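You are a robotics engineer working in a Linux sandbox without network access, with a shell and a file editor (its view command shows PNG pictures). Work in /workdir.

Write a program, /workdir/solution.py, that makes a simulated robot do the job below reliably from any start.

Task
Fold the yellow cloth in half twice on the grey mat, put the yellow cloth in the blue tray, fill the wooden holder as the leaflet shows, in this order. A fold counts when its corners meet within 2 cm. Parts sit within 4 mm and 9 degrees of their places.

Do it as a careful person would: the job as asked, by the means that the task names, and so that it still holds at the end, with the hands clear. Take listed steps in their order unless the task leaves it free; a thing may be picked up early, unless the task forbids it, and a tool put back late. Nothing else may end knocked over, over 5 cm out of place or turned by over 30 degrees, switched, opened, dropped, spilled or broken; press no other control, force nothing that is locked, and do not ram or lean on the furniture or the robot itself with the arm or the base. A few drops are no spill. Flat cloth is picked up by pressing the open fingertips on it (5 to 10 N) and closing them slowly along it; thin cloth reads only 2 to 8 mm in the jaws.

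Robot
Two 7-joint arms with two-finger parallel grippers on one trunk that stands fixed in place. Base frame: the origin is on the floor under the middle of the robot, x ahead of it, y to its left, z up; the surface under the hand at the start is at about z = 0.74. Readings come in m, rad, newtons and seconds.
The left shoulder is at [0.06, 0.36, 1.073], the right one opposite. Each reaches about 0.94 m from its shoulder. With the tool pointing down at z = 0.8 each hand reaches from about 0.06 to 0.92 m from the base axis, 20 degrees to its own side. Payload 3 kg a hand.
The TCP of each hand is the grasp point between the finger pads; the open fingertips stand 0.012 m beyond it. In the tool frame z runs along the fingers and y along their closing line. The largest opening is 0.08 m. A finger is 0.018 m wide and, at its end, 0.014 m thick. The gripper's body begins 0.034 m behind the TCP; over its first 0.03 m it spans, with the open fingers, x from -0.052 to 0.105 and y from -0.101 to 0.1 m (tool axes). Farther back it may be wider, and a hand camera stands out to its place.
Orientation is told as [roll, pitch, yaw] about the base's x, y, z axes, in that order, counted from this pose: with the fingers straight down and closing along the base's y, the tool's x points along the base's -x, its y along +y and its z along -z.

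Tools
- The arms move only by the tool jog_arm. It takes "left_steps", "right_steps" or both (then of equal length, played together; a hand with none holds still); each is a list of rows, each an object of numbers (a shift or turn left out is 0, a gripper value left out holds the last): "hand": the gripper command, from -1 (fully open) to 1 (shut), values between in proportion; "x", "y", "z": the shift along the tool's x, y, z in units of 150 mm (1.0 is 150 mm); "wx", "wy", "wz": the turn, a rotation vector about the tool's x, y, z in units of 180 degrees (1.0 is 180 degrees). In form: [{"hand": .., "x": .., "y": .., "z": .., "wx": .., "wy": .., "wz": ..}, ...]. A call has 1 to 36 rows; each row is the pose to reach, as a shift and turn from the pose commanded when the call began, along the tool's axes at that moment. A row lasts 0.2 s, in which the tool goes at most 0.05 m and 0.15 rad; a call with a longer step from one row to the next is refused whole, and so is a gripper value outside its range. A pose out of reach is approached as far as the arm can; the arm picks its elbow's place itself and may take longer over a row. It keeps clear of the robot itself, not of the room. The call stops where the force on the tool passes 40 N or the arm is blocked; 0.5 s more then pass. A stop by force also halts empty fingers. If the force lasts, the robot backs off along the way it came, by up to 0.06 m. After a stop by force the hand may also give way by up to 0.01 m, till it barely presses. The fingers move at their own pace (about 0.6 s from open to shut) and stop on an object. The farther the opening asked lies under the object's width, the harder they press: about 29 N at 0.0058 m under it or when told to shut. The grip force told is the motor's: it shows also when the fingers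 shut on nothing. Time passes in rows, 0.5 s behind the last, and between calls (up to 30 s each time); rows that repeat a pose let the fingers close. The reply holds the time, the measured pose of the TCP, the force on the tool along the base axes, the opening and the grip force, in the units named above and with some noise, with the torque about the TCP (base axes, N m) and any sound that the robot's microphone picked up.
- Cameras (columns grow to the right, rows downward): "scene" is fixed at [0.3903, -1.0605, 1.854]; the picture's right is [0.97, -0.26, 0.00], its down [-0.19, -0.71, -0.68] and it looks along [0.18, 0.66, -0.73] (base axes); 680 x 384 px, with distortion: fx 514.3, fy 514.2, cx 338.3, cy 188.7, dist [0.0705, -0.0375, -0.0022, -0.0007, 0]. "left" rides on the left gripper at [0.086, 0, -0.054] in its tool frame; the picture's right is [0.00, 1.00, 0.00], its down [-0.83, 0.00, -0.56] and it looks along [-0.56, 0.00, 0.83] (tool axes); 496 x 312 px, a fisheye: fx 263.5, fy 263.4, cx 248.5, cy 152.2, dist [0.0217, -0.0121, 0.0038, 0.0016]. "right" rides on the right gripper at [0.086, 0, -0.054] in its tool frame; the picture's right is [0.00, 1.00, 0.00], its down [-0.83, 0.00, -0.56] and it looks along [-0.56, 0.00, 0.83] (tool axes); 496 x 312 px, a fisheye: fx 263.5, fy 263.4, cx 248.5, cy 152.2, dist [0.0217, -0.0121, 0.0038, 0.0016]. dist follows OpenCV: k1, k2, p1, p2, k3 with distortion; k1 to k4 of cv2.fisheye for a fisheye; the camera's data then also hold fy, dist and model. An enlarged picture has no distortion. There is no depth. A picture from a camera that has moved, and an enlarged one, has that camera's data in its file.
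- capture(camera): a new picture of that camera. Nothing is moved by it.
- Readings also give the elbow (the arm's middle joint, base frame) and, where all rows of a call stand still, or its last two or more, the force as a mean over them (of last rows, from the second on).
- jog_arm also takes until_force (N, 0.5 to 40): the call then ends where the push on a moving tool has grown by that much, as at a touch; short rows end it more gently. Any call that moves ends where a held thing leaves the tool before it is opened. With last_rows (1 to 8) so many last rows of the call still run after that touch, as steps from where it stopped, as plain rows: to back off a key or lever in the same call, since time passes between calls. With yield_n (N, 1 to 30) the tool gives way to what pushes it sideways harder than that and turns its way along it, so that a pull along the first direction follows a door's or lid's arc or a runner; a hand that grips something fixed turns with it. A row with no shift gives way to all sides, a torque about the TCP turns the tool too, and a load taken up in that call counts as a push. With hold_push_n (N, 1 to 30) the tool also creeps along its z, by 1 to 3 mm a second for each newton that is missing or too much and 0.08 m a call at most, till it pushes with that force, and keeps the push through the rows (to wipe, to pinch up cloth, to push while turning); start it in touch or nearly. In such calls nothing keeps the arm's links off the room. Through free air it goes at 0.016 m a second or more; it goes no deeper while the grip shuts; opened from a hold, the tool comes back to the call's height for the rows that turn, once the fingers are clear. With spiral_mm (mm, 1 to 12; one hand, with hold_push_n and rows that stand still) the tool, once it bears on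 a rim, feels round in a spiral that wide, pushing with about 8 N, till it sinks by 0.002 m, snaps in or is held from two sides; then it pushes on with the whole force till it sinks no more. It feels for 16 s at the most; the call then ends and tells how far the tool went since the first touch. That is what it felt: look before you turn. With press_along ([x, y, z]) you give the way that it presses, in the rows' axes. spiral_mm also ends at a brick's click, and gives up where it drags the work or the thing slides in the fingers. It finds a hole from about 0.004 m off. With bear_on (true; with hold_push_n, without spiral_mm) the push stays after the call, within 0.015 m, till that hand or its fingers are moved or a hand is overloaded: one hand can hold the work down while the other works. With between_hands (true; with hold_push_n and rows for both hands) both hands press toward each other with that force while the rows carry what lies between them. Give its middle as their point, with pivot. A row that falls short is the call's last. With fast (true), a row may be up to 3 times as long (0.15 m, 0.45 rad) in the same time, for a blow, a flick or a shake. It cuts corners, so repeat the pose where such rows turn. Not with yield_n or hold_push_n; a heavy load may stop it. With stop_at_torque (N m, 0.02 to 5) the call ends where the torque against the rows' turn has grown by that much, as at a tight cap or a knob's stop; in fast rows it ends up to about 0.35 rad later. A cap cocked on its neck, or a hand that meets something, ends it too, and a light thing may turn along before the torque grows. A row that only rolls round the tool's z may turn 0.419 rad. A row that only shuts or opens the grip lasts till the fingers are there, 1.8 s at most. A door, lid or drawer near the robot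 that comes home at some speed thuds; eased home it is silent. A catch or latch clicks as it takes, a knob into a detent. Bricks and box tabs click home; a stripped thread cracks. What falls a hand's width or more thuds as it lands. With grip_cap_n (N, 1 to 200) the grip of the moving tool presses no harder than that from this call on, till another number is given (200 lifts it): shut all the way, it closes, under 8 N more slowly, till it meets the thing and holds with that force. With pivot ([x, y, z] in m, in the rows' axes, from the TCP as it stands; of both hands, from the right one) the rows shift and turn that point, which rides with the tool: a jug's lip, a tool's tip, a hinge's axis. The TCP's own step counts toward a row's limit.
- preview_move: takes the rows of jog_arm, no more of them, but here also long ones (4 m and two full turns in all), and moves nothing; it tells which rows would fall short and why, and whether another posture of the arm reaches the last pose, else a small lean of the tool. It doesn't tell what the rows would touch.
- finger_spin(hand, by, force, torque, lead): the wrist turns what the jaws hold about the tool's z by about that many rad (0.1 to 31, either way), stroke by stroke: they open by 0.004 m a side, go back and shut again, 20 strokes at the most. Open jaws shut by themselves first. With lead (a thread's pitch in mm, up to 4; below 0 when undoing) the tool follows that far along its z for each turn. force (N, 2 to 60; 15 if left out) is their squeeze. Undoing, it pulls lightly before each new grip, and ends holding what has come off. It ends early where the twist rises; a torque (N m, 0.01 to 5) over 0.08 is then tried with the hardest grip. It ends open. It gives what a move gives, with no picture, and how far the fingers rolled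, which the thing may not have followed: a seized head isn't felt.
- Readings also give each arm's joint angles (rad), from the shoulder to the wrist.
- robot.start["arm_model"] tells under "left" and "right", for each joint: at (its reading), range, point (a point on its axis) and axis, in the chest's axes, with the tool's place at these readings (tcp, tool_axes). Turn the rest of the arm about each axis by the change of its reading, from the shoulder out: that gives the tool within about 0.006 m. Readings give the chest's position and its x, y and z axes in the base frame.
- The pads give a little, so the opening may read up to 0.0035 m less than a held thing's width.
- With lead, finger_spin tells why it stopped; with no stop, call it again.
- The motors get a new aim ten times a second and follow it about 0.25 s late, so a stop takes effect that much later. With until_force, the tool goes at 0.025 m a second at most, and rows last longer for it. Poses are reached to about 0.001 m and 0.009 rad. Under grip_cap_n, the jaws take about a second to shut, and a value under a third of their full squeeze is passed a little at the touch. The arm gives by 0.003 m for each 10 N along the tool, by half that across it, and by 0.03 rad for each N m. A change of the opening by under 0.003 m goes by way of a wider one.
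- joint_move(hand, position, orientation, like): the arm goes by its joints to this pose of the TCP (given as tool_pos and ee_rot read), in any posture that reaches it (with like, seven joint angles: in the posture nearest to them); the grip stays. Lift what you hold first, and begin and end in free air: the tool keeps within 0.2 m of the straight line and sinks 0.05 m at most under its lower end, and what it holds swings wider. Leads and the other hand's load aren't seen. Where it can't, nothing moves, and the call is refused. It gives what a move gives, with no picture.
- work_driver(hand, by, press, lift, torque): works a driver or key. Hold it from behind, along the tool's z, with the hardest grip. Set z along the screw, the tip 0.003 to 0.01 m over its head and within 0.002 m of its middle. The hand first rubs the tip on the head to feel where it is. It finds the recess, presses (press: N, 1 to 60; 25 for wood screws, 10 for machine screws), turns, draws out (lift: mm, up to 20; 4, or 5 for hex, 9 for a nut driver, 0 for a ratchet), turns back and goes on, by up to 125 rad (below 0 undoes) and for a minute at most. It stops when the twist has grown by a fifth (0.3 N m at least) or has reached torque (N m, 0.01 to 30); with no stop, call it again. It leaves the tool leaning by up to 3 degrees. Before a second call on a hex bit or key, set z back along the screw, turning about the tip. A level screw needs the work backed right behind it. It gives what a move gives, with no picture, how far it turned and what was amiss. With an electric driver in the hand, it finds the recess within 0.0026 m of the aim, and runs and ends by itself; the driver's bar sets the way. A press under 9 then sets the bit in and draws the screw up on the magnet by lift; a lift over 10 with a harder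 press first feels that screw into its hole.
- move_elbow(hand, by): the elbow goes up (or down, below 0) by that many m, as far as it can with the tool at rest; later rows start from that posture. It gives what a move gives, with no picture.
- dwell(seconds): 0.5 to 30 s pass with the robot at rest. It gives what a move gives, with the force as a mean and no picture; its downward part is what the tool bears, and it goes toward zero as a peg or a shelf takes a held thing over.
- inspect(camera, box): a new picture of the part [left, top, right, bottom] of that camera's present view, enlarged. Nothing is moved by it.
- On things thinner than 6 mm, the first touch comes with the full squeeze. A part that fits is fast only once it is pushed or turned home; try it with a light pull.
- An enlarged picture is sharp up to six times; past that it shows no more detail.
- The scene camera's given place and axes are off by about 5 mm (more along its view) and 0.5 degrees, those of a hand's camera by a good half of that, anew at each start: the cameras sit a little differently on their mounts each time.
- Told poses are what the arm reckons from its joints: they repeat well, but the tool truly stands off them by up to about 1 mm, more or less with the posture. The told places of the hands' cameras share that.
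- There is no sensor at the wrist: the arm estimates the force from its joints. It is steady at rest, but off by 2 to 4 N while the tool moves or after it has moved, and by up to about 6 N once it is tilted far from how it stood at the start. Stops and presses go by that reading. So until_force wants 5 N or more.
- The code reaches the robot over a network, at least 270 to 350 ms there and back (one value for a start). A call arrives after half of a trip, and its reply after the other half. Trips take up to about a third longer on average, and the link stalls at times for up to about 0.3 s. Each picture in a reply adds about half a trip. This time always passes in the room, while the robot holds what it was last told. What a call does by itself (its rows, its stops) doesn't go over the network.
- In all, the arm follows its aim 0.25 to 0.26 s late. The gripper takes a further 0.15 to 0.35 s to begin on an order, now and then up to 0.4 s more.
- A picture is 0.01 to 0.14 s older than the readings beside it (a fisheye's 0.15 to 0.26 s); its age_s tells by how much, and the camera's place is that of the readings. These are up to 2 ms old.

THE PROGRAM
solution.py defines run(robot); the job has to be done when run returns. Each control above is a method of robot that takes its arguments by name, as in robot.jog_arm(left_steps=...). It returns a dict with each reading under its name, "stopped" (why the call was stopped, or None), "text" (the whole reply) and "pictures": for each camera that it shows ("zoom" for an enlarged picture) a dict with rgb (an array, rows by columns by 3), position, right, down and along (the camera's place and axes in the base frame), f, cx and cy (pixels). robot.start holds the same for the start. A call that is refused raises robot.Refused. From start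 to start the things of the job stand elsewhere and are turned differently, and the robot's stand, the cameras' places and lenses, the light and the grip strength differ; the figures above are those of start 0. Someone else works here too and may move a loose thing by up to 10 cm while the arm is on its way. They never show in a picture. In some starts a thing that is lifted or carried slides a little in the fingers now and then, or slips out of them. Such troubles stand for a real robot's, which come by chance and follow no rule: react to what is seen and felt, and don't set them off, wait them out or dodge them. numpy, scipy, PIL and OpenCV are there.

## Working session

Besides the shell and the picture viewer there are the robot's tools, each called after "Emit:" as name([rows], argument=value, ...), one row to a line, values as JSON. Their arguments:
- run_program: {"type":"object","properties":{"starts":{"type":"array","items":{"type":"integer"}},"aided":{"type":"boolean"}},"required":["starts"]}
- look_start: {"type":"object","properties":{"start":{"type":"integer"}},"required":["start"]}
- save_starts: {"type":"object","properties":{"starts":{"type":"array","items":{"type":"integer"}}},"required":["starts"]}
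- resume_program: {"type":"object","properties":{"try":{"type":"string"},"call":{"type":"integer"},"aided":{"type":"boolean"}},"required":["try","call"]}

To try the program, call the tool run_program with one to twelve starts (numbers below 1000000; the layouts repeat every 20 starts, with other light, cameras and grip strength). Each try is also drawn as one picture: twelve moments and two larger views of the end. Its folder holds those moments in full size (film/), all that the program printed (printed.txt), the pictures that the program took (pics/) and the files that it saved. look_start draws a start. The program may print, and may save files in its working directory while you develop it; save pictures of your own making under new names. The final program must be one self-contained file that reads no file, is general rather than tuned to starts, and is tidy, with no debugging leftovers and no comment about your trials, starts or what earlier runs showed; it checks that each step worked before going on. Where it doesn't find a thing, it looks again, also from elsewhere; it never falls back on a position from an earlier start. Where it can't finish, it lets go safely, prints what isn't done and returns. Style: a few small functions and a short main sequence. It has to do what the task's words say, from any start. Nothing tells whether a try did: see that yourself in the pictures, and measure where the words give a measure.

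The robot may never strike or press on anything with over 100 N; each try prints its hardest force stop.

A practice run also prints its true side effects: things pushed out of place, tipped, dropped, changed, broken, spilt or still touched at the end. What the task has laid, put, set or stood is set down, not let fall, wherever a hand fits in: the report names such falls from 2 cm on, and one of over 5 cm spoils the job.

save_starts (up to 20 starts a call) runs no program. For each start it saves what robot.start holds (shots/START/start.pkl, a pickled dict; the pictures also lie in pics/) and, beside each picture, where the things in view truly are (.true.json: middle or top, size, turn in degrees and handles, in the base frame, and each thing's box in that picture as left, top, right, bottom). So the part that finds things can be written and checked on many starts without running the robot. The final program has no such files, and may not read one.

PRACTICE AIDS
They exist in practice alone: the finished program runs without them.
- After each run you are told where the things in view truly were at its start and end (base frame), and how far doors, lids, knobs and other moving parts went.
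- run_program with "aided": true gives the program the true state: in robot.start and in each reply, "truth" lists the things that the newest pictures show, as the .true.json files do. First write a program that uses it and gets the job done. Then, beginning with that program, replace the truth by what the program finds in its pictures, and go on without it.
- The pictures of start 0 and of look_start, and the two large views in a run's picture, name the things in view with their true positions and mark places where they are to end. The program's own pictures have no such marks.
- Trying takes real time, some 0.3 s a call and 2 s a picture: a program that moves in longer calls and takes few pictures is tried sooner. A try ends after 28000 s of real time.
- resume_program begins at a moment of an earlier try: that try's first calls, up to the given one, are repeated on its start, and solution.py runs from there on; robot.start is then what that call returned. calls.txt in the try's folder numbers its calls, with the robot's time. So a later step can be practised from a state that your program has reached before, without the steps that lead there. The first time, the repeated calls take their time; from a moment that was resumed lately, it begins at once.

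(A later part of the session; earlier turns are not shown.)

```bash
cd /workdir && cat src/b_view.py src/c_cell.py
```

```text
# ---------------------------------------------------------------- pictures

def ramp(x, zero, one):
    return np.clip((x - zero) / (one - zero), 0, 1).astype(np.float32)


def tones(rgb):
    """Maps from 0 to 1 for the colours of the job, balanced against the grey of the mat."""
    image = cv2.GaussianBlur(rgb.astype(np.float32), (0, 0), 0.6) + 1
    upper = image[:len(image) * 2 // 3].reshape(-1, 3)
    grey = upper[(upper.min(1) > 0.72 * upper.max(1)) & (upper.max(1) > 50)]
    image /= np.median(grey if len(grey) > 500 else image[-8:].reshape(-1, 3), 0)
    hue, sat, val = cv2.split(cv2.cvtColor(image, cv2.COLOR_RGB2HSV))
    hue = (hue + 60) % 360 - 60

    def band(low, high, soft):
        return ramp(hue, low - soft, low) * ramp(hue, high + soft, high) * ramp(val, 0.15, 0.35)

    return {"yellow": band(40, 62, 4) * ramp(sat, 0.2, 0.6), "blue": band(195, 235, 10) * ramp(sat, 0.2, 0.55),
            "red": band(-20, 10, 12) * ramp(sat, 0.2, 0.6), "orange": band(14, 26, 4) * ramp(sat, 0.25, 0.65),
            "wood": band(27, 37, 4) * ramp(sat, 0.15, 0.42), "green": band(65, 130, 15) * ramp(sat, 0.1, 0.22),
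            "brown": band(15, 38, 8) * ramp(sat, 0.06, 0.26) * ramp(val, 1.45, 1.1),
            "white": ramp(val, 0.9, 1.9) * ramp(sat, 0.45, 0.3),
            "black": ramp(val, 0.7, 0.25) * ramp(sat * val, 0.25, 0.1),
            "grey": ramp(sat, 0.3, 0.15) * ramp(val, 0.3, 0.55), "light": np.log(image[..., 0])}


class View:
    """A picture of a hand camera, with the camera's place set right by its measured offset on the mount."""

    def __init__(self, picture, opening, mount):
        told_place, told_axes, offset = mount
        self.lens, self.opening = picture, opening
        self.axes = np.array([picture[k] for k in ("right", "down", "along")])
        self.tool = self.axes.T @ told_axes
        self.tcp = picture["position"] - self.tool @ told_place
        self.eye = picture["position"] + self.tool @ offset
        self.tones = tones(picture["rgb"])
        self.tones["clear"] = np.ones(picture["rgb"].shape[:2], np.float32)
        for side in (1, -1):
            finger = [(x, side * (self.opening / 2 + y), z) for x in (-0.012, 0.012) for y, z in
                      ((-0.003, 0.013), (0.016, 0.013), (-0.003, -0.01), (0.012, -0.034), (0.04, -0.034))]
            self.cover(self.tcp + finger @ self.tool.T)
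        for y in np.arange(-0.1, 0.09, 0.02):
            self.cover(self.tcp + grid([-0.03, 0.03], [y, y + 0.021], [-0.03]) @ self.tool.T)

    def cover(self, solid):
        """Marks the pixels that a convex solid hides."""
        cv2.fillConvexPoly(self.tones["clear"], cv2.convexHull(self.pixels(solid).round().astype(np.int32)), 0)

    def pixels(self, points):
        lens, local = self.lens, (points - self.eye) @ self.axes.T
        off = np.hypot(local[..., 0], local[..., 1]) + 1e-9
        angle = np.arctan2(off, local[..., 2])
        scale = angle * np.polyval(vec(lens["dist"][::-1], 1), np.minimum(angle, 1.4) ** 2) / off
        return local[..., :2] * scale[..., None] * (lens["f"], lens["fy"]) + (lens["cx"], lens["cy"])

    def read(self, tone, pixels):
        flat = np.float32(pixels).reshape(-1, 2)
        rows = np.resize(flat, (len(flat) // 256 + 1, 256, 2))
        return cv2.remap(self.tones[tone], rows, None, cv2.INTER_LINEAR).ravel()[:len(flat)].reshape(pixels.shape[:-1])

    def at(self, tone, points):
        return self.read(tone, self.pixels(points))


def mount_offset(view):
    """How far the camera sits off its told place, in tool axes, from the edges of the black finger pads."""
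    half, long, short = view.opening / 2, np.linspace(-0.005, 0.006, 8), np.linspace(0.002, 0.006, 5)
    edges = np.vstack([grid([0.0096], [half + 0.0081], long, [0], [1], [0]),
                       grid(long + 0.002, [half + 0.0067], [-0.008], [0], [1], [0]),
                       grid([0.0096], half + short, [0.0078], [0], [0], [1]),
                       grid([-0.0054], half + short, [-0.008], [0], [0], [-1])])
    edges = np.vstack([edges, edges * (1, -1, 1, 1, -1, 1)])
    view.tones["pad"] = ramp(view.lens["rgb"].max(2).astype(float), 95, 25)

    def score(offsets, gap):
        points = edges[:, :3] - offsets[:, None]
        inner, outer = (view.at("pad", view.tcp + (points + k * edges[:, 3:]) @ view.tool.T) for k in (-gap, gap))
        return (inner - outer).mean(1)

    span = np.arange(-0.012, 0.0121, 0.0015)
    return best_fit(score, grid(span, span, span), np.eye(3) * 0.001, 0.002, 0.0004)[0]


def best_fit(score, guesses, steps, gap, fine_gap):
    """Climbs from the best guesses by ever smaller steps; score(candidates, gap) compares across edges."""
    moves = grid(*[[0, -1, 1]] * len(steps)) @ steps
    found = []
    for best in guesses[np.argsort(-score(guesses, gap))[:3]]:
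        for scale in 0.7 ** np.arange(11):
            trials = best + moves * scale
            best = trials[score(trials, max(gap * scale, fine_gap)).argmax()]
        found.append((best, score(best[None], max(gap / 2, fine_gap))[0]))
    return max(found, key=lambda pair: pair[1])


def outline_contrast(view, tone, solids, gap):
    """Sum of how much more of a colour lies just inside each solid's outline than just outside, and its weight."""
    corners = view.pixels(solids)
    hull = np.take_along_axis(corners, (corners @ way(np.arange(0, 360, 15)).T).argmax(1)[..., None], 1)
    sides = np.roll(hull, -1, 1) - hull
    reach = np.maximum(gap * view.lens["f"] / norm(solids.mean(1) - view.eye), 0.8)
    outward = (unit(sides)[..., ::-1] * (1, -1) * reach[:, None, None])[:, :, None]
    count = 4 if solids.shape[1] > 8 else 12
    points = hull[:, :, None] + sides[:, :, None] * ((np.arange(count) + 0.5) / count)[:, None]
    weight = norm(sides)[..., None] / count / (norm(sides).sum(1)[:, None, None] + 1e-6)
    weight = weight * view.read("clear", points - outward) * view.read("clear", points + outward)
    contrast = view.read(tone, points - outward) - view.read(tone, points + outward)
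    return (weight * contrast).sum((1, 2)), weight.sum((1, 2))


def likeness(views, thing, places, gap):
    """How well the pictures show the thing at each of these places, from 0 to 1."""
    marks = []
    for tone, points in thing.solids:
        total, weight = np.sum([outline_contrast(view, tone, placed(points, places), gap) for view in views], 0)
        marks.append(np.maximum(total / (weight + 0.2), 1e-3))
    return np.exp(np.mean(np.log(marks), 0))


def search(views, thing, middle, span, lying=False):
    """The best place for a thing that stands or lies on the mat within span (x, y) of middle, and its likeness."""
    step = 0.005 if thing.radius < 0.05 else 0.016
    period = 360 if lying else thing.period
    yaws = [0] if period is None else np.arange(-180, 180, 20) if lying else np.linspace(-1, 1, 9) * (90 if period == 180 else 40)
    spots = grid(*(m + np.arange(-s, s + 1e-6, step) for m, s in zip(middle, span)))
    height = (0.006 if thing.period else thing.radius) if lying else thing.height / 2
    places = np.vstack([np.c_[spots, np.tile((MAT + height, yaw, 90 * lying, 0), (len(spots), 1))] for yaw in yaws])
    hint = np.prod([sum(view.at(tone, placed(0.6 * points[::1 + len(points) // 9] + 0.4 * points.mean(0), places)).mean(1)
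                        for view in views) + 1e-3 for tone, points in thing.solids], 0)
    steps = np.diag([step, step, 0, 8, 0, 0])[[0, 1, 3][:2 + (period is not None)]] * 0.7
    return best_fit(lambda trials, gap: likeness(views, thing, trials, gap),
                    places[np.argsort(-hint)[:2500]], steps, step, 0.0007)


# ---------------------------------------------------------------- the robot and its surroundings

class Cell:
    """The robot, its last readings and what is known of the things before it."""

    def __init__(self, robot):
        self.robot, self.now = robot, robot.dwell(seconds=0.5)
        self.opening = {hand: self.now[hand + "_width"] for hand in HANDS}
        self.mounts = {hand: self.measure_mount(hand) for hand in HANDS}
        self.parts = make_parts()
        self.holder = make_box("wooden holder", "wood", 0.11, 0.19, 360)
        self.tray = make_box("blue tray", "blue", 0.213, 0.213, 90)
        self.leaflet = make_leaflet()
        self.things = self.parts + [self.holder, self.tray, self.leaflet]
        self.front = self.right_end = None
        self.cloth = np.zeros((0, 2))

    def pose(self, hand):
        axes = Rotation.from_euler("xyz", self.now[hand + "_ee_rot"]).as_matrix() @ FINGERS_DOWN
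        return hand_pose(hand, np.array(self.now[hand + "_tool_pos"]), axes, self.opening[hand])

    def width(self, hand):
        return self.now[hand + "_width"]

    def measure_mount(self, hand):
        picture, pose = self.robot.capture(camera=hand)["pictures"][hand], self.pose(hand)
        tool = tool_axes(pose)
        told = (picture["position"] - pose[:3]) @ tool, np.array([picture[k] for k in ("right", "down", "along")]) @ tool
        return [*told, np.zeros(3)]

    def look(self, hand):
        view = View(self.robot.capture(camera=hand)["pictures"][hand], self.width(hand), self.mounts[hand])
        keep(self, hand, view)  #dbg
        return view

    def move(self, paths, step=0.04, **options):
        """Takes one hand or both through their poses. Tells whether they got to the last one."""
        tracks = rows_along({hand: [self.pose(hand), *path] for hand, path in paths.items()}, step)
        goal = {hand: track[-1] for hand, track in tracks.items()}
        while len(next(iter(tracks.values()))):
            count = min(int(np.argmax(np.append(abs(track[:36, 3] - track[0, 3]) > 150, True))) for track in tracks.values())
            self.now = self.robot.jog_arm(**{hand + "_steps": self.rows(hand, track[:count])
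                                             for hand, track in tracks.items()}, **options)
            tracks = {hand: track[count:] for hand, track in tracks.items()}
            if self.now["stopped"]:
                if "as was asked" not in self.now["stopped"]: log(self, "STOP", self.now["stopped"])  #dbg
                return False
        if not options and any(norm(self.pose(h)[:3] - p[:3]) > 0.008 for h, p in goal.items()): log(self, "SHORT", goal, [self.pose(h) for h in goal], self.now["text"][:300])  #dbg
        return all(norm(self.pose(hand)[:3] - pose[:3]) < 0.008 and norm(self.pose(hand)[3:6] - pose[3:6]) < 4
                   for hand, pose in goal.items())

    def rows(self, hand, track):
        start, rows = self.pose(hand), []
        axes = tool_axes(start)
        for pose in track:
            turn = Rotation.from_matrix(axes.T @ tool_axes(pose)).as_rotvec() / np.pi
            rows.append(dict(zip(("x", "y", "z", "wx", "wy", "wz"), vec((pose - start)[:3] @ axes / 0.15, turn).tolist())))
            if abs(pose[6] - self.opening[hand]) > 1e-4:
                rows[-1]["hand"] = float(np.clip(1 - pose[6] / 0.04, -1, 1))
                self.opening[hand] = pose[6]
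        return rows

    def must_move(self, paths, step=0.04):
        if not self.move(paths, step):
            raise Trouble("a hand did not get to where it was sent")

    def obstacles(self, *but):
        return np.vstack([placed(thing.bulk, thing.place) for thing in self.things
                          if thing.place is not None and thing not in but] + [np.zeros((1, 3))])

    def route(self, hand, goal, height, load=None):
        """Up, across and down to a pose, at the first height from the given one on at which the way is free."""
        start, points = self.pose(hand), self.obstacles(load and load[0])
        if load:
            points = np.vstack([points, np.c_[self.cloth, np.full(len(self.cloth), MAT + 0.05)]])
        for z in np.append(np.arange(max(height, goal[2]), 1.08, 0.02), max(1.08, goal[2])):
            ends = [moved(start, z=max(z, start[2])), moved(goal, z=z)]
            if all(clearance(pose, points, load and load[1]) > 0.01 for pose in np.linspace(*ends, 16)[1:]):
                break
        return ends + [goal]

    def go(self, hand, goal, height=MAT + 0.14, load=None):
        self.must_move({hand: self.route(hand, goal, height, load)})


def rows_along(paths, step):
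    """Cuts paths of equal length into rows that the arms can do, all hands in time with each other."""
    tracks = {hand: [] for hand in paths}
    for leg in range(1, len(next(iter(paths.values())))):
        changes = [path[leg] - path[leg - 1] for path in paths.values()]
        count = max(max(norm(c[:3]) / step, norm(c[3:6]) / 7, abs(c[6]) / max(2 * step, 0.005)) for c in changes)
        for hand, path in paths.items():
            tracks[hand].extend(np.linspace(path[leg - 1], path[leg], int(np.ceil(count - 0.01).clip(1)) + 1)[1:])
    return {hand: np.array(track) for hand, track in tracks.items()}


def clearance(pose, points, load=None):
    """The least distance from the gripper, and from what it carries (points in tool axes), to the given points."""
    half = pose[6] / 2
    boxes = [((-0.010, half, -0.010), (0.010, half + 0.015, TIPS)), ((-0.012, half, -0.034), (0.012, half + 0.033, -0.010)),
             ((-0.034, 0, -0.2), (0.034, 0.101, -0.034)), ((-0.052, 0, -0.2), (0.105, 0.05, -0.034))]
    if load is not None:
        boxes.append((load.min(0), load.max(0)))
    local = (points[norm(points[:, :2] - pose[:2]) < 0.25] - pose[:3]) @ tool_axes(pose)
    local[:, 1] = abs(local[:, 1])
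    return min(norm(local - local.clip(low, high)).min(initial=0.1) for low, high in boxes)


def lowest_point(pose):
    """The height of the lowest corner of the gripper's body."""
    return pose[2] + (grid([-0.052, 0.105], [-0.1, 0.1], [-0.034]) @ tool_axes(pose)[2]).min()


def stretched(hand, pose):
    """The pose, with as much lean away from the shoulder as the arm needs to get there."""
    outward = unit(pose[:2] - shoulder(hand)[:2])
    trials = [pose + vec(0, 0, 0, 0, outward * lean, 0) for lean in range(0, 23, 2)]
    return next((trial for trial in trials if within_reach(hand, trial)), trials[-1])


def rest_pose(hand):
    return vec(0.42, 0.48 * SIDE[hand], 1.05, 0, 0, 0, 0.08)


def park(cell, *hands):
    cell.must_move({hand: cell.route(hand, rest_pose(hand), 1.05) for hand in hands})


def survey_views(cell, shift=0.0):
    """Four pictures of the mat from high up."""
    views = []
    for x, left_y, right_y in ((0.50, 0.30, -0.10), (0.58, 0.12, -0.42)):
        goals = {"left": vec(x + shift, left_y + shift, 1.1, 0, -15, 0, 0.08),
                 "right": vec(x + shift, right_y + shift, 1.1, 0, -15, 0, 0.08)}
        cell.must_move({hand: cell.route(hand, goal, 1.1) for hand, goal in goals.items()})
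        views += [cell.look(hand) for hand in HANDS]
    return views


def mat_edge(views, axis, span, other):
    """Where along x (axis 0) or y (axis 1) the grey mat begins."""
    marks = np.arange(*span, 0.002)
    points = grid(marks, np.linspace(*other, 60), [MAT])[:, [axis, 1 - axis, 2]].reshape(len(marks), 60, 3)
    shown = [view.at("clear", points) for view in views]
    total = sum(view.at("grey", points) * np.exp(view.at("light", points)) * s for view, s in zip(views, shown))
    level = np.median(total / (sum(shown) + 1e-3), 1)
    return marks[np.flatnonzero(level < 0.55 * np.median(level[-20:])).max(initial=0)]


def find(cell, thing, views, middle=None, span=(0.13, 0.13), least=0.2):
    """Looks for a thing around its last place, standing or lying, and notes where it is."""
    middle = thing.place[:2] if middle is None else middle
    place, mark = search(views, thing, middle, span)
    if mark < 0.4 and thing in cell.parts:
        place, mark = max((place, mark + 0.03), search(views, thing, middle, span, True), key=lambda pair: pair[1])
    seen(cell, thing, place, mark)  #dbg
    if mark >= least:
        thing.place = place
    return mark >= least


def survey(cell):
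    """Measures the cameras' offsets, the mat's edges and where everything stands."""
    views = survey_views(cell)
    for hand, own in zip(HANDS, (views[::2], views[1::2])):
        cell.mounts[hand][2] = np.mean([mount_offset(view) for view in own], 0)
        log(cell, "mount", hand, [mount_offset(view) for view in own])  #dbg
        for view in own:
            view.eye += view.tool @ cell.mounts[hand][2]
    cell.front = mat_edge(views, 0, (0.3, 0.72), (-0.1, 0.55))
    cell.right_end = mat_edge(views, 1, (-0.8, -0.3), (cell.front + 0.02, cell.front + 0.25))
    log(cell, "edges", cell.front, cell.right_end)  #dbg
    find_all(cell, cell.things, views)
    return views


def find_all(cell, things, views=None):
    """Searches the whole mat for these things, and again from elsewhere for those that don't show."""
    regions = {cell.tray: ((0.27, 0.35), (0.3, 0.35)), cell.leaflet: ((0.5, -0.25), (0.16, 0.3))}
    for shift in (0.0, 0.07, -0.07):
        views = views if views and not shift else survey_views(cell, shift)
        missing = []
        for thing in things:
            middle, span = regions.get(thing, ((0.22, -0.2), (0.22, 0.45)))
            if not find(cell, thing, views, vec(middle) + (cell.front, 0), span):
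                missing.append(thing)
        if not missing:
            return
        things = missing
    raise Trouble(f"the {things[0].name} is nowhere to be seen")


def notice_changes(cell, view, *but):
    """Follows loose things that should show in a picture at their places and don't."""
    for thing in cell.parts + [cell.holder, cell.tray]:
        if thing not in but and not thing.seated and view.at("clear", placed(thing.bulk, thing.place)).mean() > 0.7:
            if likeness([view], thing, thing.place[None], 0.006)[0] < 0.25:
                find(cell, thing, [view], least=0.45)


def look_at(cell, hand, spot, yaw, z=MAT + 0.145):
    """A picture of a spot from close above, from about the side that the yaw gives."""
    points = cell.obstacles()
    trials = [(abs(turn) + 400 * back + 600 * up, wrap(yaw + turn, easy_yaw(hand, spot)), back, up)
              for turn in range(-180, 180, 20) for back in (0, 0.04, 0.08, 0.14) for up in (0, 0.05, 0.15)]
    for _, yaw, back, up in sorted(trials):
        pose = stretched(hand, vec(spot - 0.01 * way(yaw) - back * unit(spot - shoulder(hand)[:2]), z + up, yaw, 0, 0, 0.08))
        if within_reach(hand, pose) and clearance(pose, points) > 0.02:
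            cell.go(hand, pose)
            return cell.look(hand)
    raise Trouble("there is no place to look from")
```

```bash
cd /workdir && cat src/d_parts.py src/f_main.py src/dbg.py
```

```text
# ---------------------------------------------------------------- the parts

HOLDER_TOP = MAT + 0.028
POCKET_FLOOR = MAT + 0.006


def label_direction(part, views):
    """The bearing in which a standing part's label faces, and by how much the pictures leave that open."""
    tone, low, high, arc = part.label
    angles, evidence = np.arange(0, 360, 3), 0
    ring = np.c_[part.place[:2] + way(angles) * (part.radius - 0.0005), np.full(len(angles), MAT)]
    points = ring[:, None] + np.linspace((0, 0, low), (0, 0, high), 5)
    for view in views:
        facing = ramp((unit(view.eye[:2] - ring[:, :2]) * way(angles)).sum(1), 0.25, 0.5)
        colour = view.at(tone, points)
        label = colour if tone == "green" else (1 - colour) * view.at("grey", points)
        bare = view.at("grey", points) * (1 - colour) if tone == "green" else colour
        evidence = evidence + facing * ((label - bare) * view.at("clear", points)).mean(1)
    marks = (abs(wrap(angles[:, None] - angles)) < arc / 2) @ evidence
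    likely = angles[marks > marks.max() - 0.6]
    middle = bearing(way(likely).sum(0))
    return middle, abs(wrap(likely - middle)).max()


def locate(cell, part, read_label):
    """Looks at a loose part from close by. The yaw of a labelled one is then 0 when its label faces the robot."""
    views, yaw = [], 0
    for _ in range(6):
        aim = part.place[:2]
        view = look_at(cell, "right", aim, yaw)
        notice_changes(cell, view, part)
        if not find(cell, part, [view], least=0.3):
            find_all(cell, [part])
            park(cell, "left")
            views, yaw = [], yaw + 60
            continue
        views = views + [view] if norm(part.place[:2] - aim) < 0.008 else [view]
        if norm(part.place[:2] - aim) > 0.03:
            continue
        if not (part.label and read_label) or part.place[4]:
            return
        facing, doubt = label_direction(part, views)
        part.place[3] = yaw = facing + 180
        log(cell, "label", wrap(part.place[3]), doubt, "true", wrap(truth(cell, part.name).get("yaw", np.nan) + 90))  #dbg
        if doubt <= 7 or len(views) > 2:
            return
    raise Trouble(f"the {part.name} does not show clearly")


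def grasp_pose(part, place, grasp, opening):
    """The right hand's pose on a part at a place; a grasp is (spin, pitch, height) on the part."""
    spin, pitch, height = grasp
    axes = Rotation.from_euler("ZYZ", place[3:6], degrees=True) * Rotation.from_euler("ZY", (spin, -pitch), degrees=True)
    position = placed(vec(0, 0, height - part.height / 2)[None], place)[0]
    return hand_pose("right", position, axes.as_matrix() @ FINGERS_DOWN, opening)


def pick_pose(part, grasp):
    pose = grasp_pose(part, part.place, grasp, part.grip_width + 0.018)
    return moved(pose, up=max(0, MAT + 0.0165 - pose[2]))


def strain(pose, points):
    """What speaks against a pose of the right hand; infinite where it is out of reach or would touch something."""
    if not within_reach("right", pose) or not within_reach("right", moved(pose, up=0.06)) or lowest_point(pose) < MAT + 0.003:
        return np.inf
    room = clearance(pose, points)
    return np.inf if room < 0.003 else 0.02 / min(room, 0.015) + (abs(pose[3] - easy_yaw("right", pose)) / 140) ** 4


def plan_grasp(cell, part, goals):
    """The best grasp with which the part can be taken and put at one of the goals, and that goal; or None."""
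    points = cell.obstacles(part)
    if part.place[4]:
        grasps = [(spin, pitch * (1 if spin else -1), part.height * 0.62) for spin in (0, 180) for pitch in (55, 60, 65, 70)]
        grasps = [(spin, -pitch, height) for spin, pitch, height in grasps]
    else:
        grasps = grid((0, 180) if part.period else range(0, 360, 15), (0, 12, -12, 24, -24), (part.grip, part.grip + 0.007))
    plans = []
    for grasp in grasps:
        cost = strain(pick_pose(part, grasp), points) + abs(grasp[1]) / 20 + 150 * abs(grasp[2] - part.grip)
        if np.isfinite(cost):
            plans += [(cost + strain(grasp_pose(part, goal, grasp, part.grip_width + 0.012), points) + extra, grasp, goal)
                      for goal, extra in goals]
    for cost, grasp, goal in sorted(plans, key=lambda plan: plan[0])[:1]:
        if np.isfinite(cost):
            log(cell, "plan", part.name, round(cost, 2), grasp, goal, pick_pose(part, grasp), grasp_pose(part, goal, grasp, 0))  #dbg
            return grasp, goal
    return None


def pick(cell, part, grasp):
    """Takes hold of a part after a last look. Gives the part's frame in tool axes, or None if it got away."""
    planned, pose = part.place.copy(), pick_pose(part, grasp)
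    cell.go("right", moved(pose, z=max(pose[2] + 0.05, part.place[2] * 2 - MAT + 0.03), opening=0.08))
    view = cell.look("right")
    notice_changes(cell, view, part)
    if not find(cell, part, [view], least=0.3) or norm(part.place[:3] - planned[:3]) > 0.008:
        return None
    part.place[3] = part.place[3] if part.place[4] and not part.period else wrap(part.place[3], planned[3], part.period or 1e-9)
    pose = pick_pose(part, grasp)
    if clearance(pose, cell.obstacles(part)) < 0.001:
        return None
    above = moved(pose, z=cell.pose("right")[2])
    cell.must_move({"right": [above] * 3})
    if cell.move({"right": [pose]}, 0.01, until_force=10):
        cell.move({"right": [pose]})
        cell.move({"right": [moved(pose, opening=part.grip_width - 0.012), moved(pose, opening=0), moved(pose, opening=0)]}, 0.004)
        log(cell, "gripped", cell.width("right"), cell.pose("right") - pose, truth(cell, part.name))  #dbg
        if cell.width("right") > 0.007:
            return frame(part.place, cell.pose("right"))
    cell.move({"right": [moved(cell.pose("right"), opening=pose[6])] * 3 + [above]})
    return None


def frame(place, pose):
    """The middle and axes, in tool axes, of a thing at a place that the jaws have centred between them."""
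    tool = tool_axes(pose)
    return (place[:3] - pose[:3]) @ tool * (1, 0, 1), tool.T @ Rotation.from_euler("ZYZ", place[3:6], degrees=True).as_matrix()


def carrying_pose(hold, goal):
    """The right hand's pose that brings the held part to a place."""
    tool = Rotation.from_euler("ZYZ", goal[3:6], degrees=True).as_matrix() @ hold[1].T
    return hand_pose("right", goal[:3] - tool @ hold[0], tool, 0)


def carry(cell, part, hold, goal):
    """Brings the held part to a little above a place. Gives a picture from there and how the part now sits in the jaws."""
    load = part, hold[0] + part.bulk @ hold[1].T
    height = cell.pose("right")[2] + (0.14 if part.place[4] else 0.02)
    cell.move({"right": cell.route("right", moved(carrying_pose(hold, goal), up=goal_gap(part, goal)), height, load)}, 0.03)
    if cell.width("right") < 0.006 or cell.now["stopped"]:
        part.place[:2] = cell.pose("right")[:2]
        raise Trouble(f"the {part.name} slipped")
    view = cell.look("right")
    return view, hold_seen(cell, view, part, hold)


def goal_gap(part, goal):
    return 0.02 if goal[2] - part.height / 2 < MAT + 0.001 else HOLDER_TOP - POCKET_FLOOR + 0.02


def hold_seen(cell, view, part, hold):
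    """The hold as the picture shows it, if the part has slid or tipped between the pads; else as it was."""
    closing = view.tool[:, 1]
    yaw = bearing(closing) - 90
    axes = Rotation.from_euler("z", -yaw, degrees=True).as_matrix() @ view.tool @ hold[1]
    place = vec(view.tcp + view.tool @ hold[0], yaw, np.degrees(np.arcsin(axes[0, 2])), bearing(axes[:2, 0]))
    steps = np.array([vec(way(yaw) * 0.003, 0, 0, 0, 0), vec(0, 0, 0.003, 0, 0, 0), vec(0, 0, 0, 0, 4, 0)])
    best, mark = best_fit(lambda trials, gap: likeness([view], part, trials, gap),
                          place + grid(range(-4, 5), range(-6, 2), range(-5, 6)) @ steps, steps * 0.7, 0.003, 0.0007)
    marks = likeness([view], part, np.array([place, best]), 0.0015)
    log(cell, "in hand", best - place, marks, "width", cell.width("right"), "true", truth(cell, part.name).get("centre", np.nan) - place[:3], truth(cell, part.name).get("tilt"))  #dbg
    view.cover(placed(part.bulk * 1.1, best))
    if marks[1] < 0.3 or marks[0] > 0.75 * marks[1]:
        return hold
    return frame(best, hand_pose("right", view.tcp, view.tool, 0))


def let_go(cell, part):
    pose = moved(cell.pose("right"), up=0.0005)
    loose = moved(pose, opening=max(cell.width("right"), part.grip_width) + 0.012)
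    cell.opening["right"] = cell.width("right") - 0.004
    cell.move({"right": [loose] * 2}, 0.003)
    cell.must_move({"right": [moved(loose, z=MAT + 0.145)]}, 0.025)


def pocket_rims():
    """Points on the rims of the holder's pockets and on its outline, and the way from each toward the bright wood."""
    ring = way(np.arange(0, 360, 15))
    rounds = ((0.024, -0.066, 0.015), (0.022, -0.012, 0.02), (0.0, 0.052, 0.0255), (-0.026, -0.066, 0.01))
    rims = [np.c_[(x, y) + ring * radius, ring] for x, y, radius in rounds]
    for middle, half, sign in (((-0.030, -0.012), (0.007, 0.0135), 1), ((0, 0), (0.0545, 0.0945), -1)):
        for side in way(np.arange(0, 360, 90)):
            points = middle + (side + np.linspace(-0.75, 0.75, 6)[:, None] * side[::-1]) * half
            rims.append(np.c_[points, np.tile(side * sign, (6, 1))])
    return np.vstack(rims)


def find_pockets(cell, view):
    """Sets the holder's place exactly, by the pockets that nothing hides. Tells whether they showed."""
    rims = pocket_rims()
    for part in cell.parts:
        if part.seated:
            view.cover(placed(part.bulk * 1.1, part.place))

    def score(places, gap):
        bright, dark = (placed(np.c_[rims[:, :2] + k * rims[:, 2:], np.full(len(rims), 0.014)], places) for k in (gap, -gap))
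        shown = view.at("clear", bright) * view.at("clear", dark)
        contrast = np.tanh(2 * (view.at("light", bright) - view.at("light", dark))) * view.at("wood", bright)
        return (shown * contrast).sum(1) / (shown.sum(1) + 10)

    near = np.arange(-0.012, 0.0121, 0.003)
    guesses = cell.holder.place + grid(near, near, [0], (-4, -2, 0, 2, 4), [0], [0])
    place, mark = best_fit(score, guesses, np.diag([0.002, 0.002, 0, 1.2, 0, 0])[[0, 1, 3]], 0.003, 0.0007)
    seen(cell, cell.holder, place, mark)  #dbg
    if mark > 0.35:
        cell.holder.place = place
        for part in cell.parts:
            if part.seated:
                part.place = pocket_place(cell, part)
    return mark > 0.35


def check_holder(cell):
    """Looks at the holder from above, and finds it anew if it has been moved."""
    for _ in range(3):
        view = look_at(cell, "right", cell.holder.place[:2] - (0.03, 0), 0, MAT + 0.17)
        if find_pockets(cell, view):
            return view
        if not find(cell, cell.holder, [view], least=0.4):
            find_all(cell, [cell.holder])
            park(cell, "left")
    raise Trouble("the holder's pockets do not show")


def pocket_place(cell, part, spin=0):
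    spot = placed(vec(part.pocket, 0)[None], cell.holder.place)[0, :2]
    return vec(spot, POCKET_FLOOR + part.height / 2, cell.holder.place[3], 0, spin)


def insert(cell, part, hold, spin):
    """Lowers the held part into its pocket, feeling for it if it meets the rim, and lets go once it is down."""
    for attempt in range(4):
        view, hold = carry(cell, part, hold, pocket_place(cell, part, spin))
        if not find_pockets(cell, view):
            find(cell, cell.holder, [view], least=0.3)
            continue
        seat = carrying_pose(hold, pocket_place(cell, part, spin))
        over_rim = moved(seat, up=HOLDER_TOP - POCKET_FLOOR + 0.004)
        cell.move({"right": [moved(over_rim, up=0.012)]})
        if cell.move({"right": [over_rim]}, 0.005, until_force=7):
            cell.move({"right": [over_rim]})
            log(cell, "over rim", cell.pose("right") - over_rim, truth(cell, part.name).get("centre", np.nan) - pocket_place(cell, part)[:3])  #dbg
            cell.move({"right": [moved(seat, up=-0.006)]}, 0.004, until_force=7)
        log(cell, "lowered", cell.pose("right") - seat, cell.now["right_ft_force"], truth(cell, part.name))  #dbg
        if cell.pose("right")[2] > seat[2] + 0.005:
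            cell.move({"right": [cell.pose("right")] * 3}, hold_push_n=7, spiral_mm=5)
            log(cell, "SPIRAL", cell.pose("right") - seat, cell.now["text"][:400], truth(cell, part.name))  #dbg
        if cell.pose("right")[2] < seat[2] + 0.012:
            return let_go(cell, part)
    set_down(cell, part, hold, vec(free_spot(cell, part), MAT + part.height / 2, cell.holder.place[3], 0, spin))
    raise Trouble(f"the {part.name} did not go into its pocket")


def set_down(cell, part, hold, goal):
    """Stands the held part on the mat."""
    view, hold = carry(cell, part, hold, goal)
    pose = carrying_pose(hold, goal)
    cell.move({"right": [moved(pose, up=0.015)]})
    cell.move({"right": [moved(pose, up=-0.008)]}, 0.004, until_force=6)
    log(cell, "set down", cell.pose("right") - pose, truth(cell, part.name))  #dbg
    part.place = vec(goal[:3], goal[3] + goal[5], 0, 0)
    let_go(cell, part)


def free_spot(cell, part, left_limit=0.0):
    """A spot on the mat, right of the limit and in easy reach, with room around it."""
    spots = grid(np.arange(cell.front + 0.05, max(cell.front + 0.17, 0.76), 0.01),
                 np.arange(cell.right_end + 0.06, max(left_limit, cell.right_end + 0.2), 0.01))
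    points = np.vstack([cell.obstacles(part)[:, :2], cell.cloth])
    room = cKDTree(points).query(spots)[0] - part.radius
    inland = np.minimum(spots[:, 0] - cell.front, spots[:, 1] - cell.right_end)
    return spots[np.argmax(np.minimum(room, 0.06) + 0.2 * np.minimum(inland, 0.11) - 0.05 * norm(spots - part.place[:2]))]


def restand(cell, part, left_limit=0.0):
    """Stands a part upright on a free spot, turned as nearly as can be as it is to sit. Tells whether it did."""
    spot = free_spot(cell, part, left_limit)
    period = 360 if part.label else part.period or 1e-9
    goals = [(vec(spot, MAT + part.height / 2, 0, 0, spin), abs(wrap(spin, 0, period)) / 40) for spin in range(0, 360, 30)]
    plan = plan_grasp(cell, part, goals)
    if plan is None:
        return False
    hold = pick(cell, part, plan[0])
    if hold is not None:
        set_down(cell, part, hold, plan[1])
    return True


def make_room(cell, part, left_limit=0.0):
    """Moves the part, or else the nearest loose neighbour that keeps the hand from it."""
    loose = [other for other in cell.parts if not other.seated]
    for other in sorted(loose, key=lambda other: norm(other.place[:2] - part.place[:2]))[:3]:
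        if other is not part:
            locate(cell, other, False)
        if restand(cell, other, left_limit):
            return
    raise Trouble(f"the hand cannot get at the {part.name}")


def is_seated(cell, part):
    """Looks whether the part stands in its pocket."""
    check = pocket_place(cell, part)
    part.place, part.seated = check, True
    view = check_holder(cell)
    view = View(view.lens, view.opening, cell.mounts["right"])
    mark = likeness([view], part, pocket_place(cell, part)[None], 0.003)[0]
    log(cell, "SEATED", part.name, mark, truth(cell, part.name))  #dbg
    part.seated = mark > 0.25
    return part.seated


def seat_part(cell, part):
    """One go at bringing a part into its pocket, or at least to where that can be done. Tells whether it sits."""
    locate(cell, part, True)
    spins = [0] if part.label else range(0, 360, part.period or 30)
    plan = None if part.place[4] else plan_grasp(cell, part, [(pocket_place(cell, part, spin), 0) for spin in spins])
    if plan is None:
        return make_room(cell, part)
    hold = pick(cell, part, plan[0])
    if hold is None:
        return False
    insert(cell, part, hold, plan[1][5])
    return is_seated(cell, part)


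def fill_holder(cell):
    park(cell, "left")
    check_holder(cell)
    for part in cell.parts:
        persist(cell, 7, f"the {part.name} is not in the holder", seat_part, part)


# ---------------------------------------------------------------- the job

def free_hands(cell):
    """Sets down whatever is held, opens the hands and lifts them clear."""
    for hand in HANDS:
        if cell.opening[hand] < 0.005:
            if cell.width(hand) > 0.0008 and cell.pose(hand)[0] > cell.front:
                cell.move({hand: [moved(cell.pose(hand), z=MAT + 0.03)]}, 0.01, until_force=6)
            cell.move({hand: [moved(cell.pose(hand), opening=cell.width(hand) + 0.02)] * 3})
        cell.move({hand: [moved(cell.pose(hand), z=max(cell.pose(hand)[2], MAT + 0.16))]}, 0.03)


def persist(cell, tries, failure, step, *args):
    """Repeats a step till it reports success."""
    for _ in range(tries):
        try:
            if step(cell, *args):
                return
        except (Trouble, cell.robot.Refused) as trouble:
            print("Trying again:", trouble)
            log(cell, "TROUBLE", trouble)  #dbg
            free_hands(cell)
    raise Trouble(failure)


def run(robot):
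    cell = Cell(robot)
    try:
        survey(cell)
        fill_holder(cell)
    except (Trouble, robot.Refused) as trouble:
        print("Not done:", trouble)
        free_hands(cell)
    park(cell, *HANDS)
import pickle, time
np.set_printoptions(precision=4, suppress=True, linewidth=250)
_T = {}; _N = [0]
def truth(cell, name):
    for t in cell.now.get("truth", []): _T[t["name"]] = t
    return {k: v for k, v in _T.get(name, {}).items() if k not in ("name", "box", "size")}
def log(cell, *a):
    with open("log.txt", "a") as f: print(f"[{cell.now['t']:.0f} v{_N[0]-1}]", *a, file=f)
def seen(cell, thing, place, mark):
    t = truth(cell, thing.name)
    log(cell, "seen", thing.name, place[:5], round(float(mark), 2), "err", np.round((place[:2] - t["centre"][:2]) * 1e3, 1) if t else "")
def keep(cell, hand, view):
    with open("views.pkl", "ab") as f: pickle.dump((view.lens, view.opening, cell.mounts[hand], cell.now["t"], cell.now.get("truth")), f)
    _N[0] += 1
```

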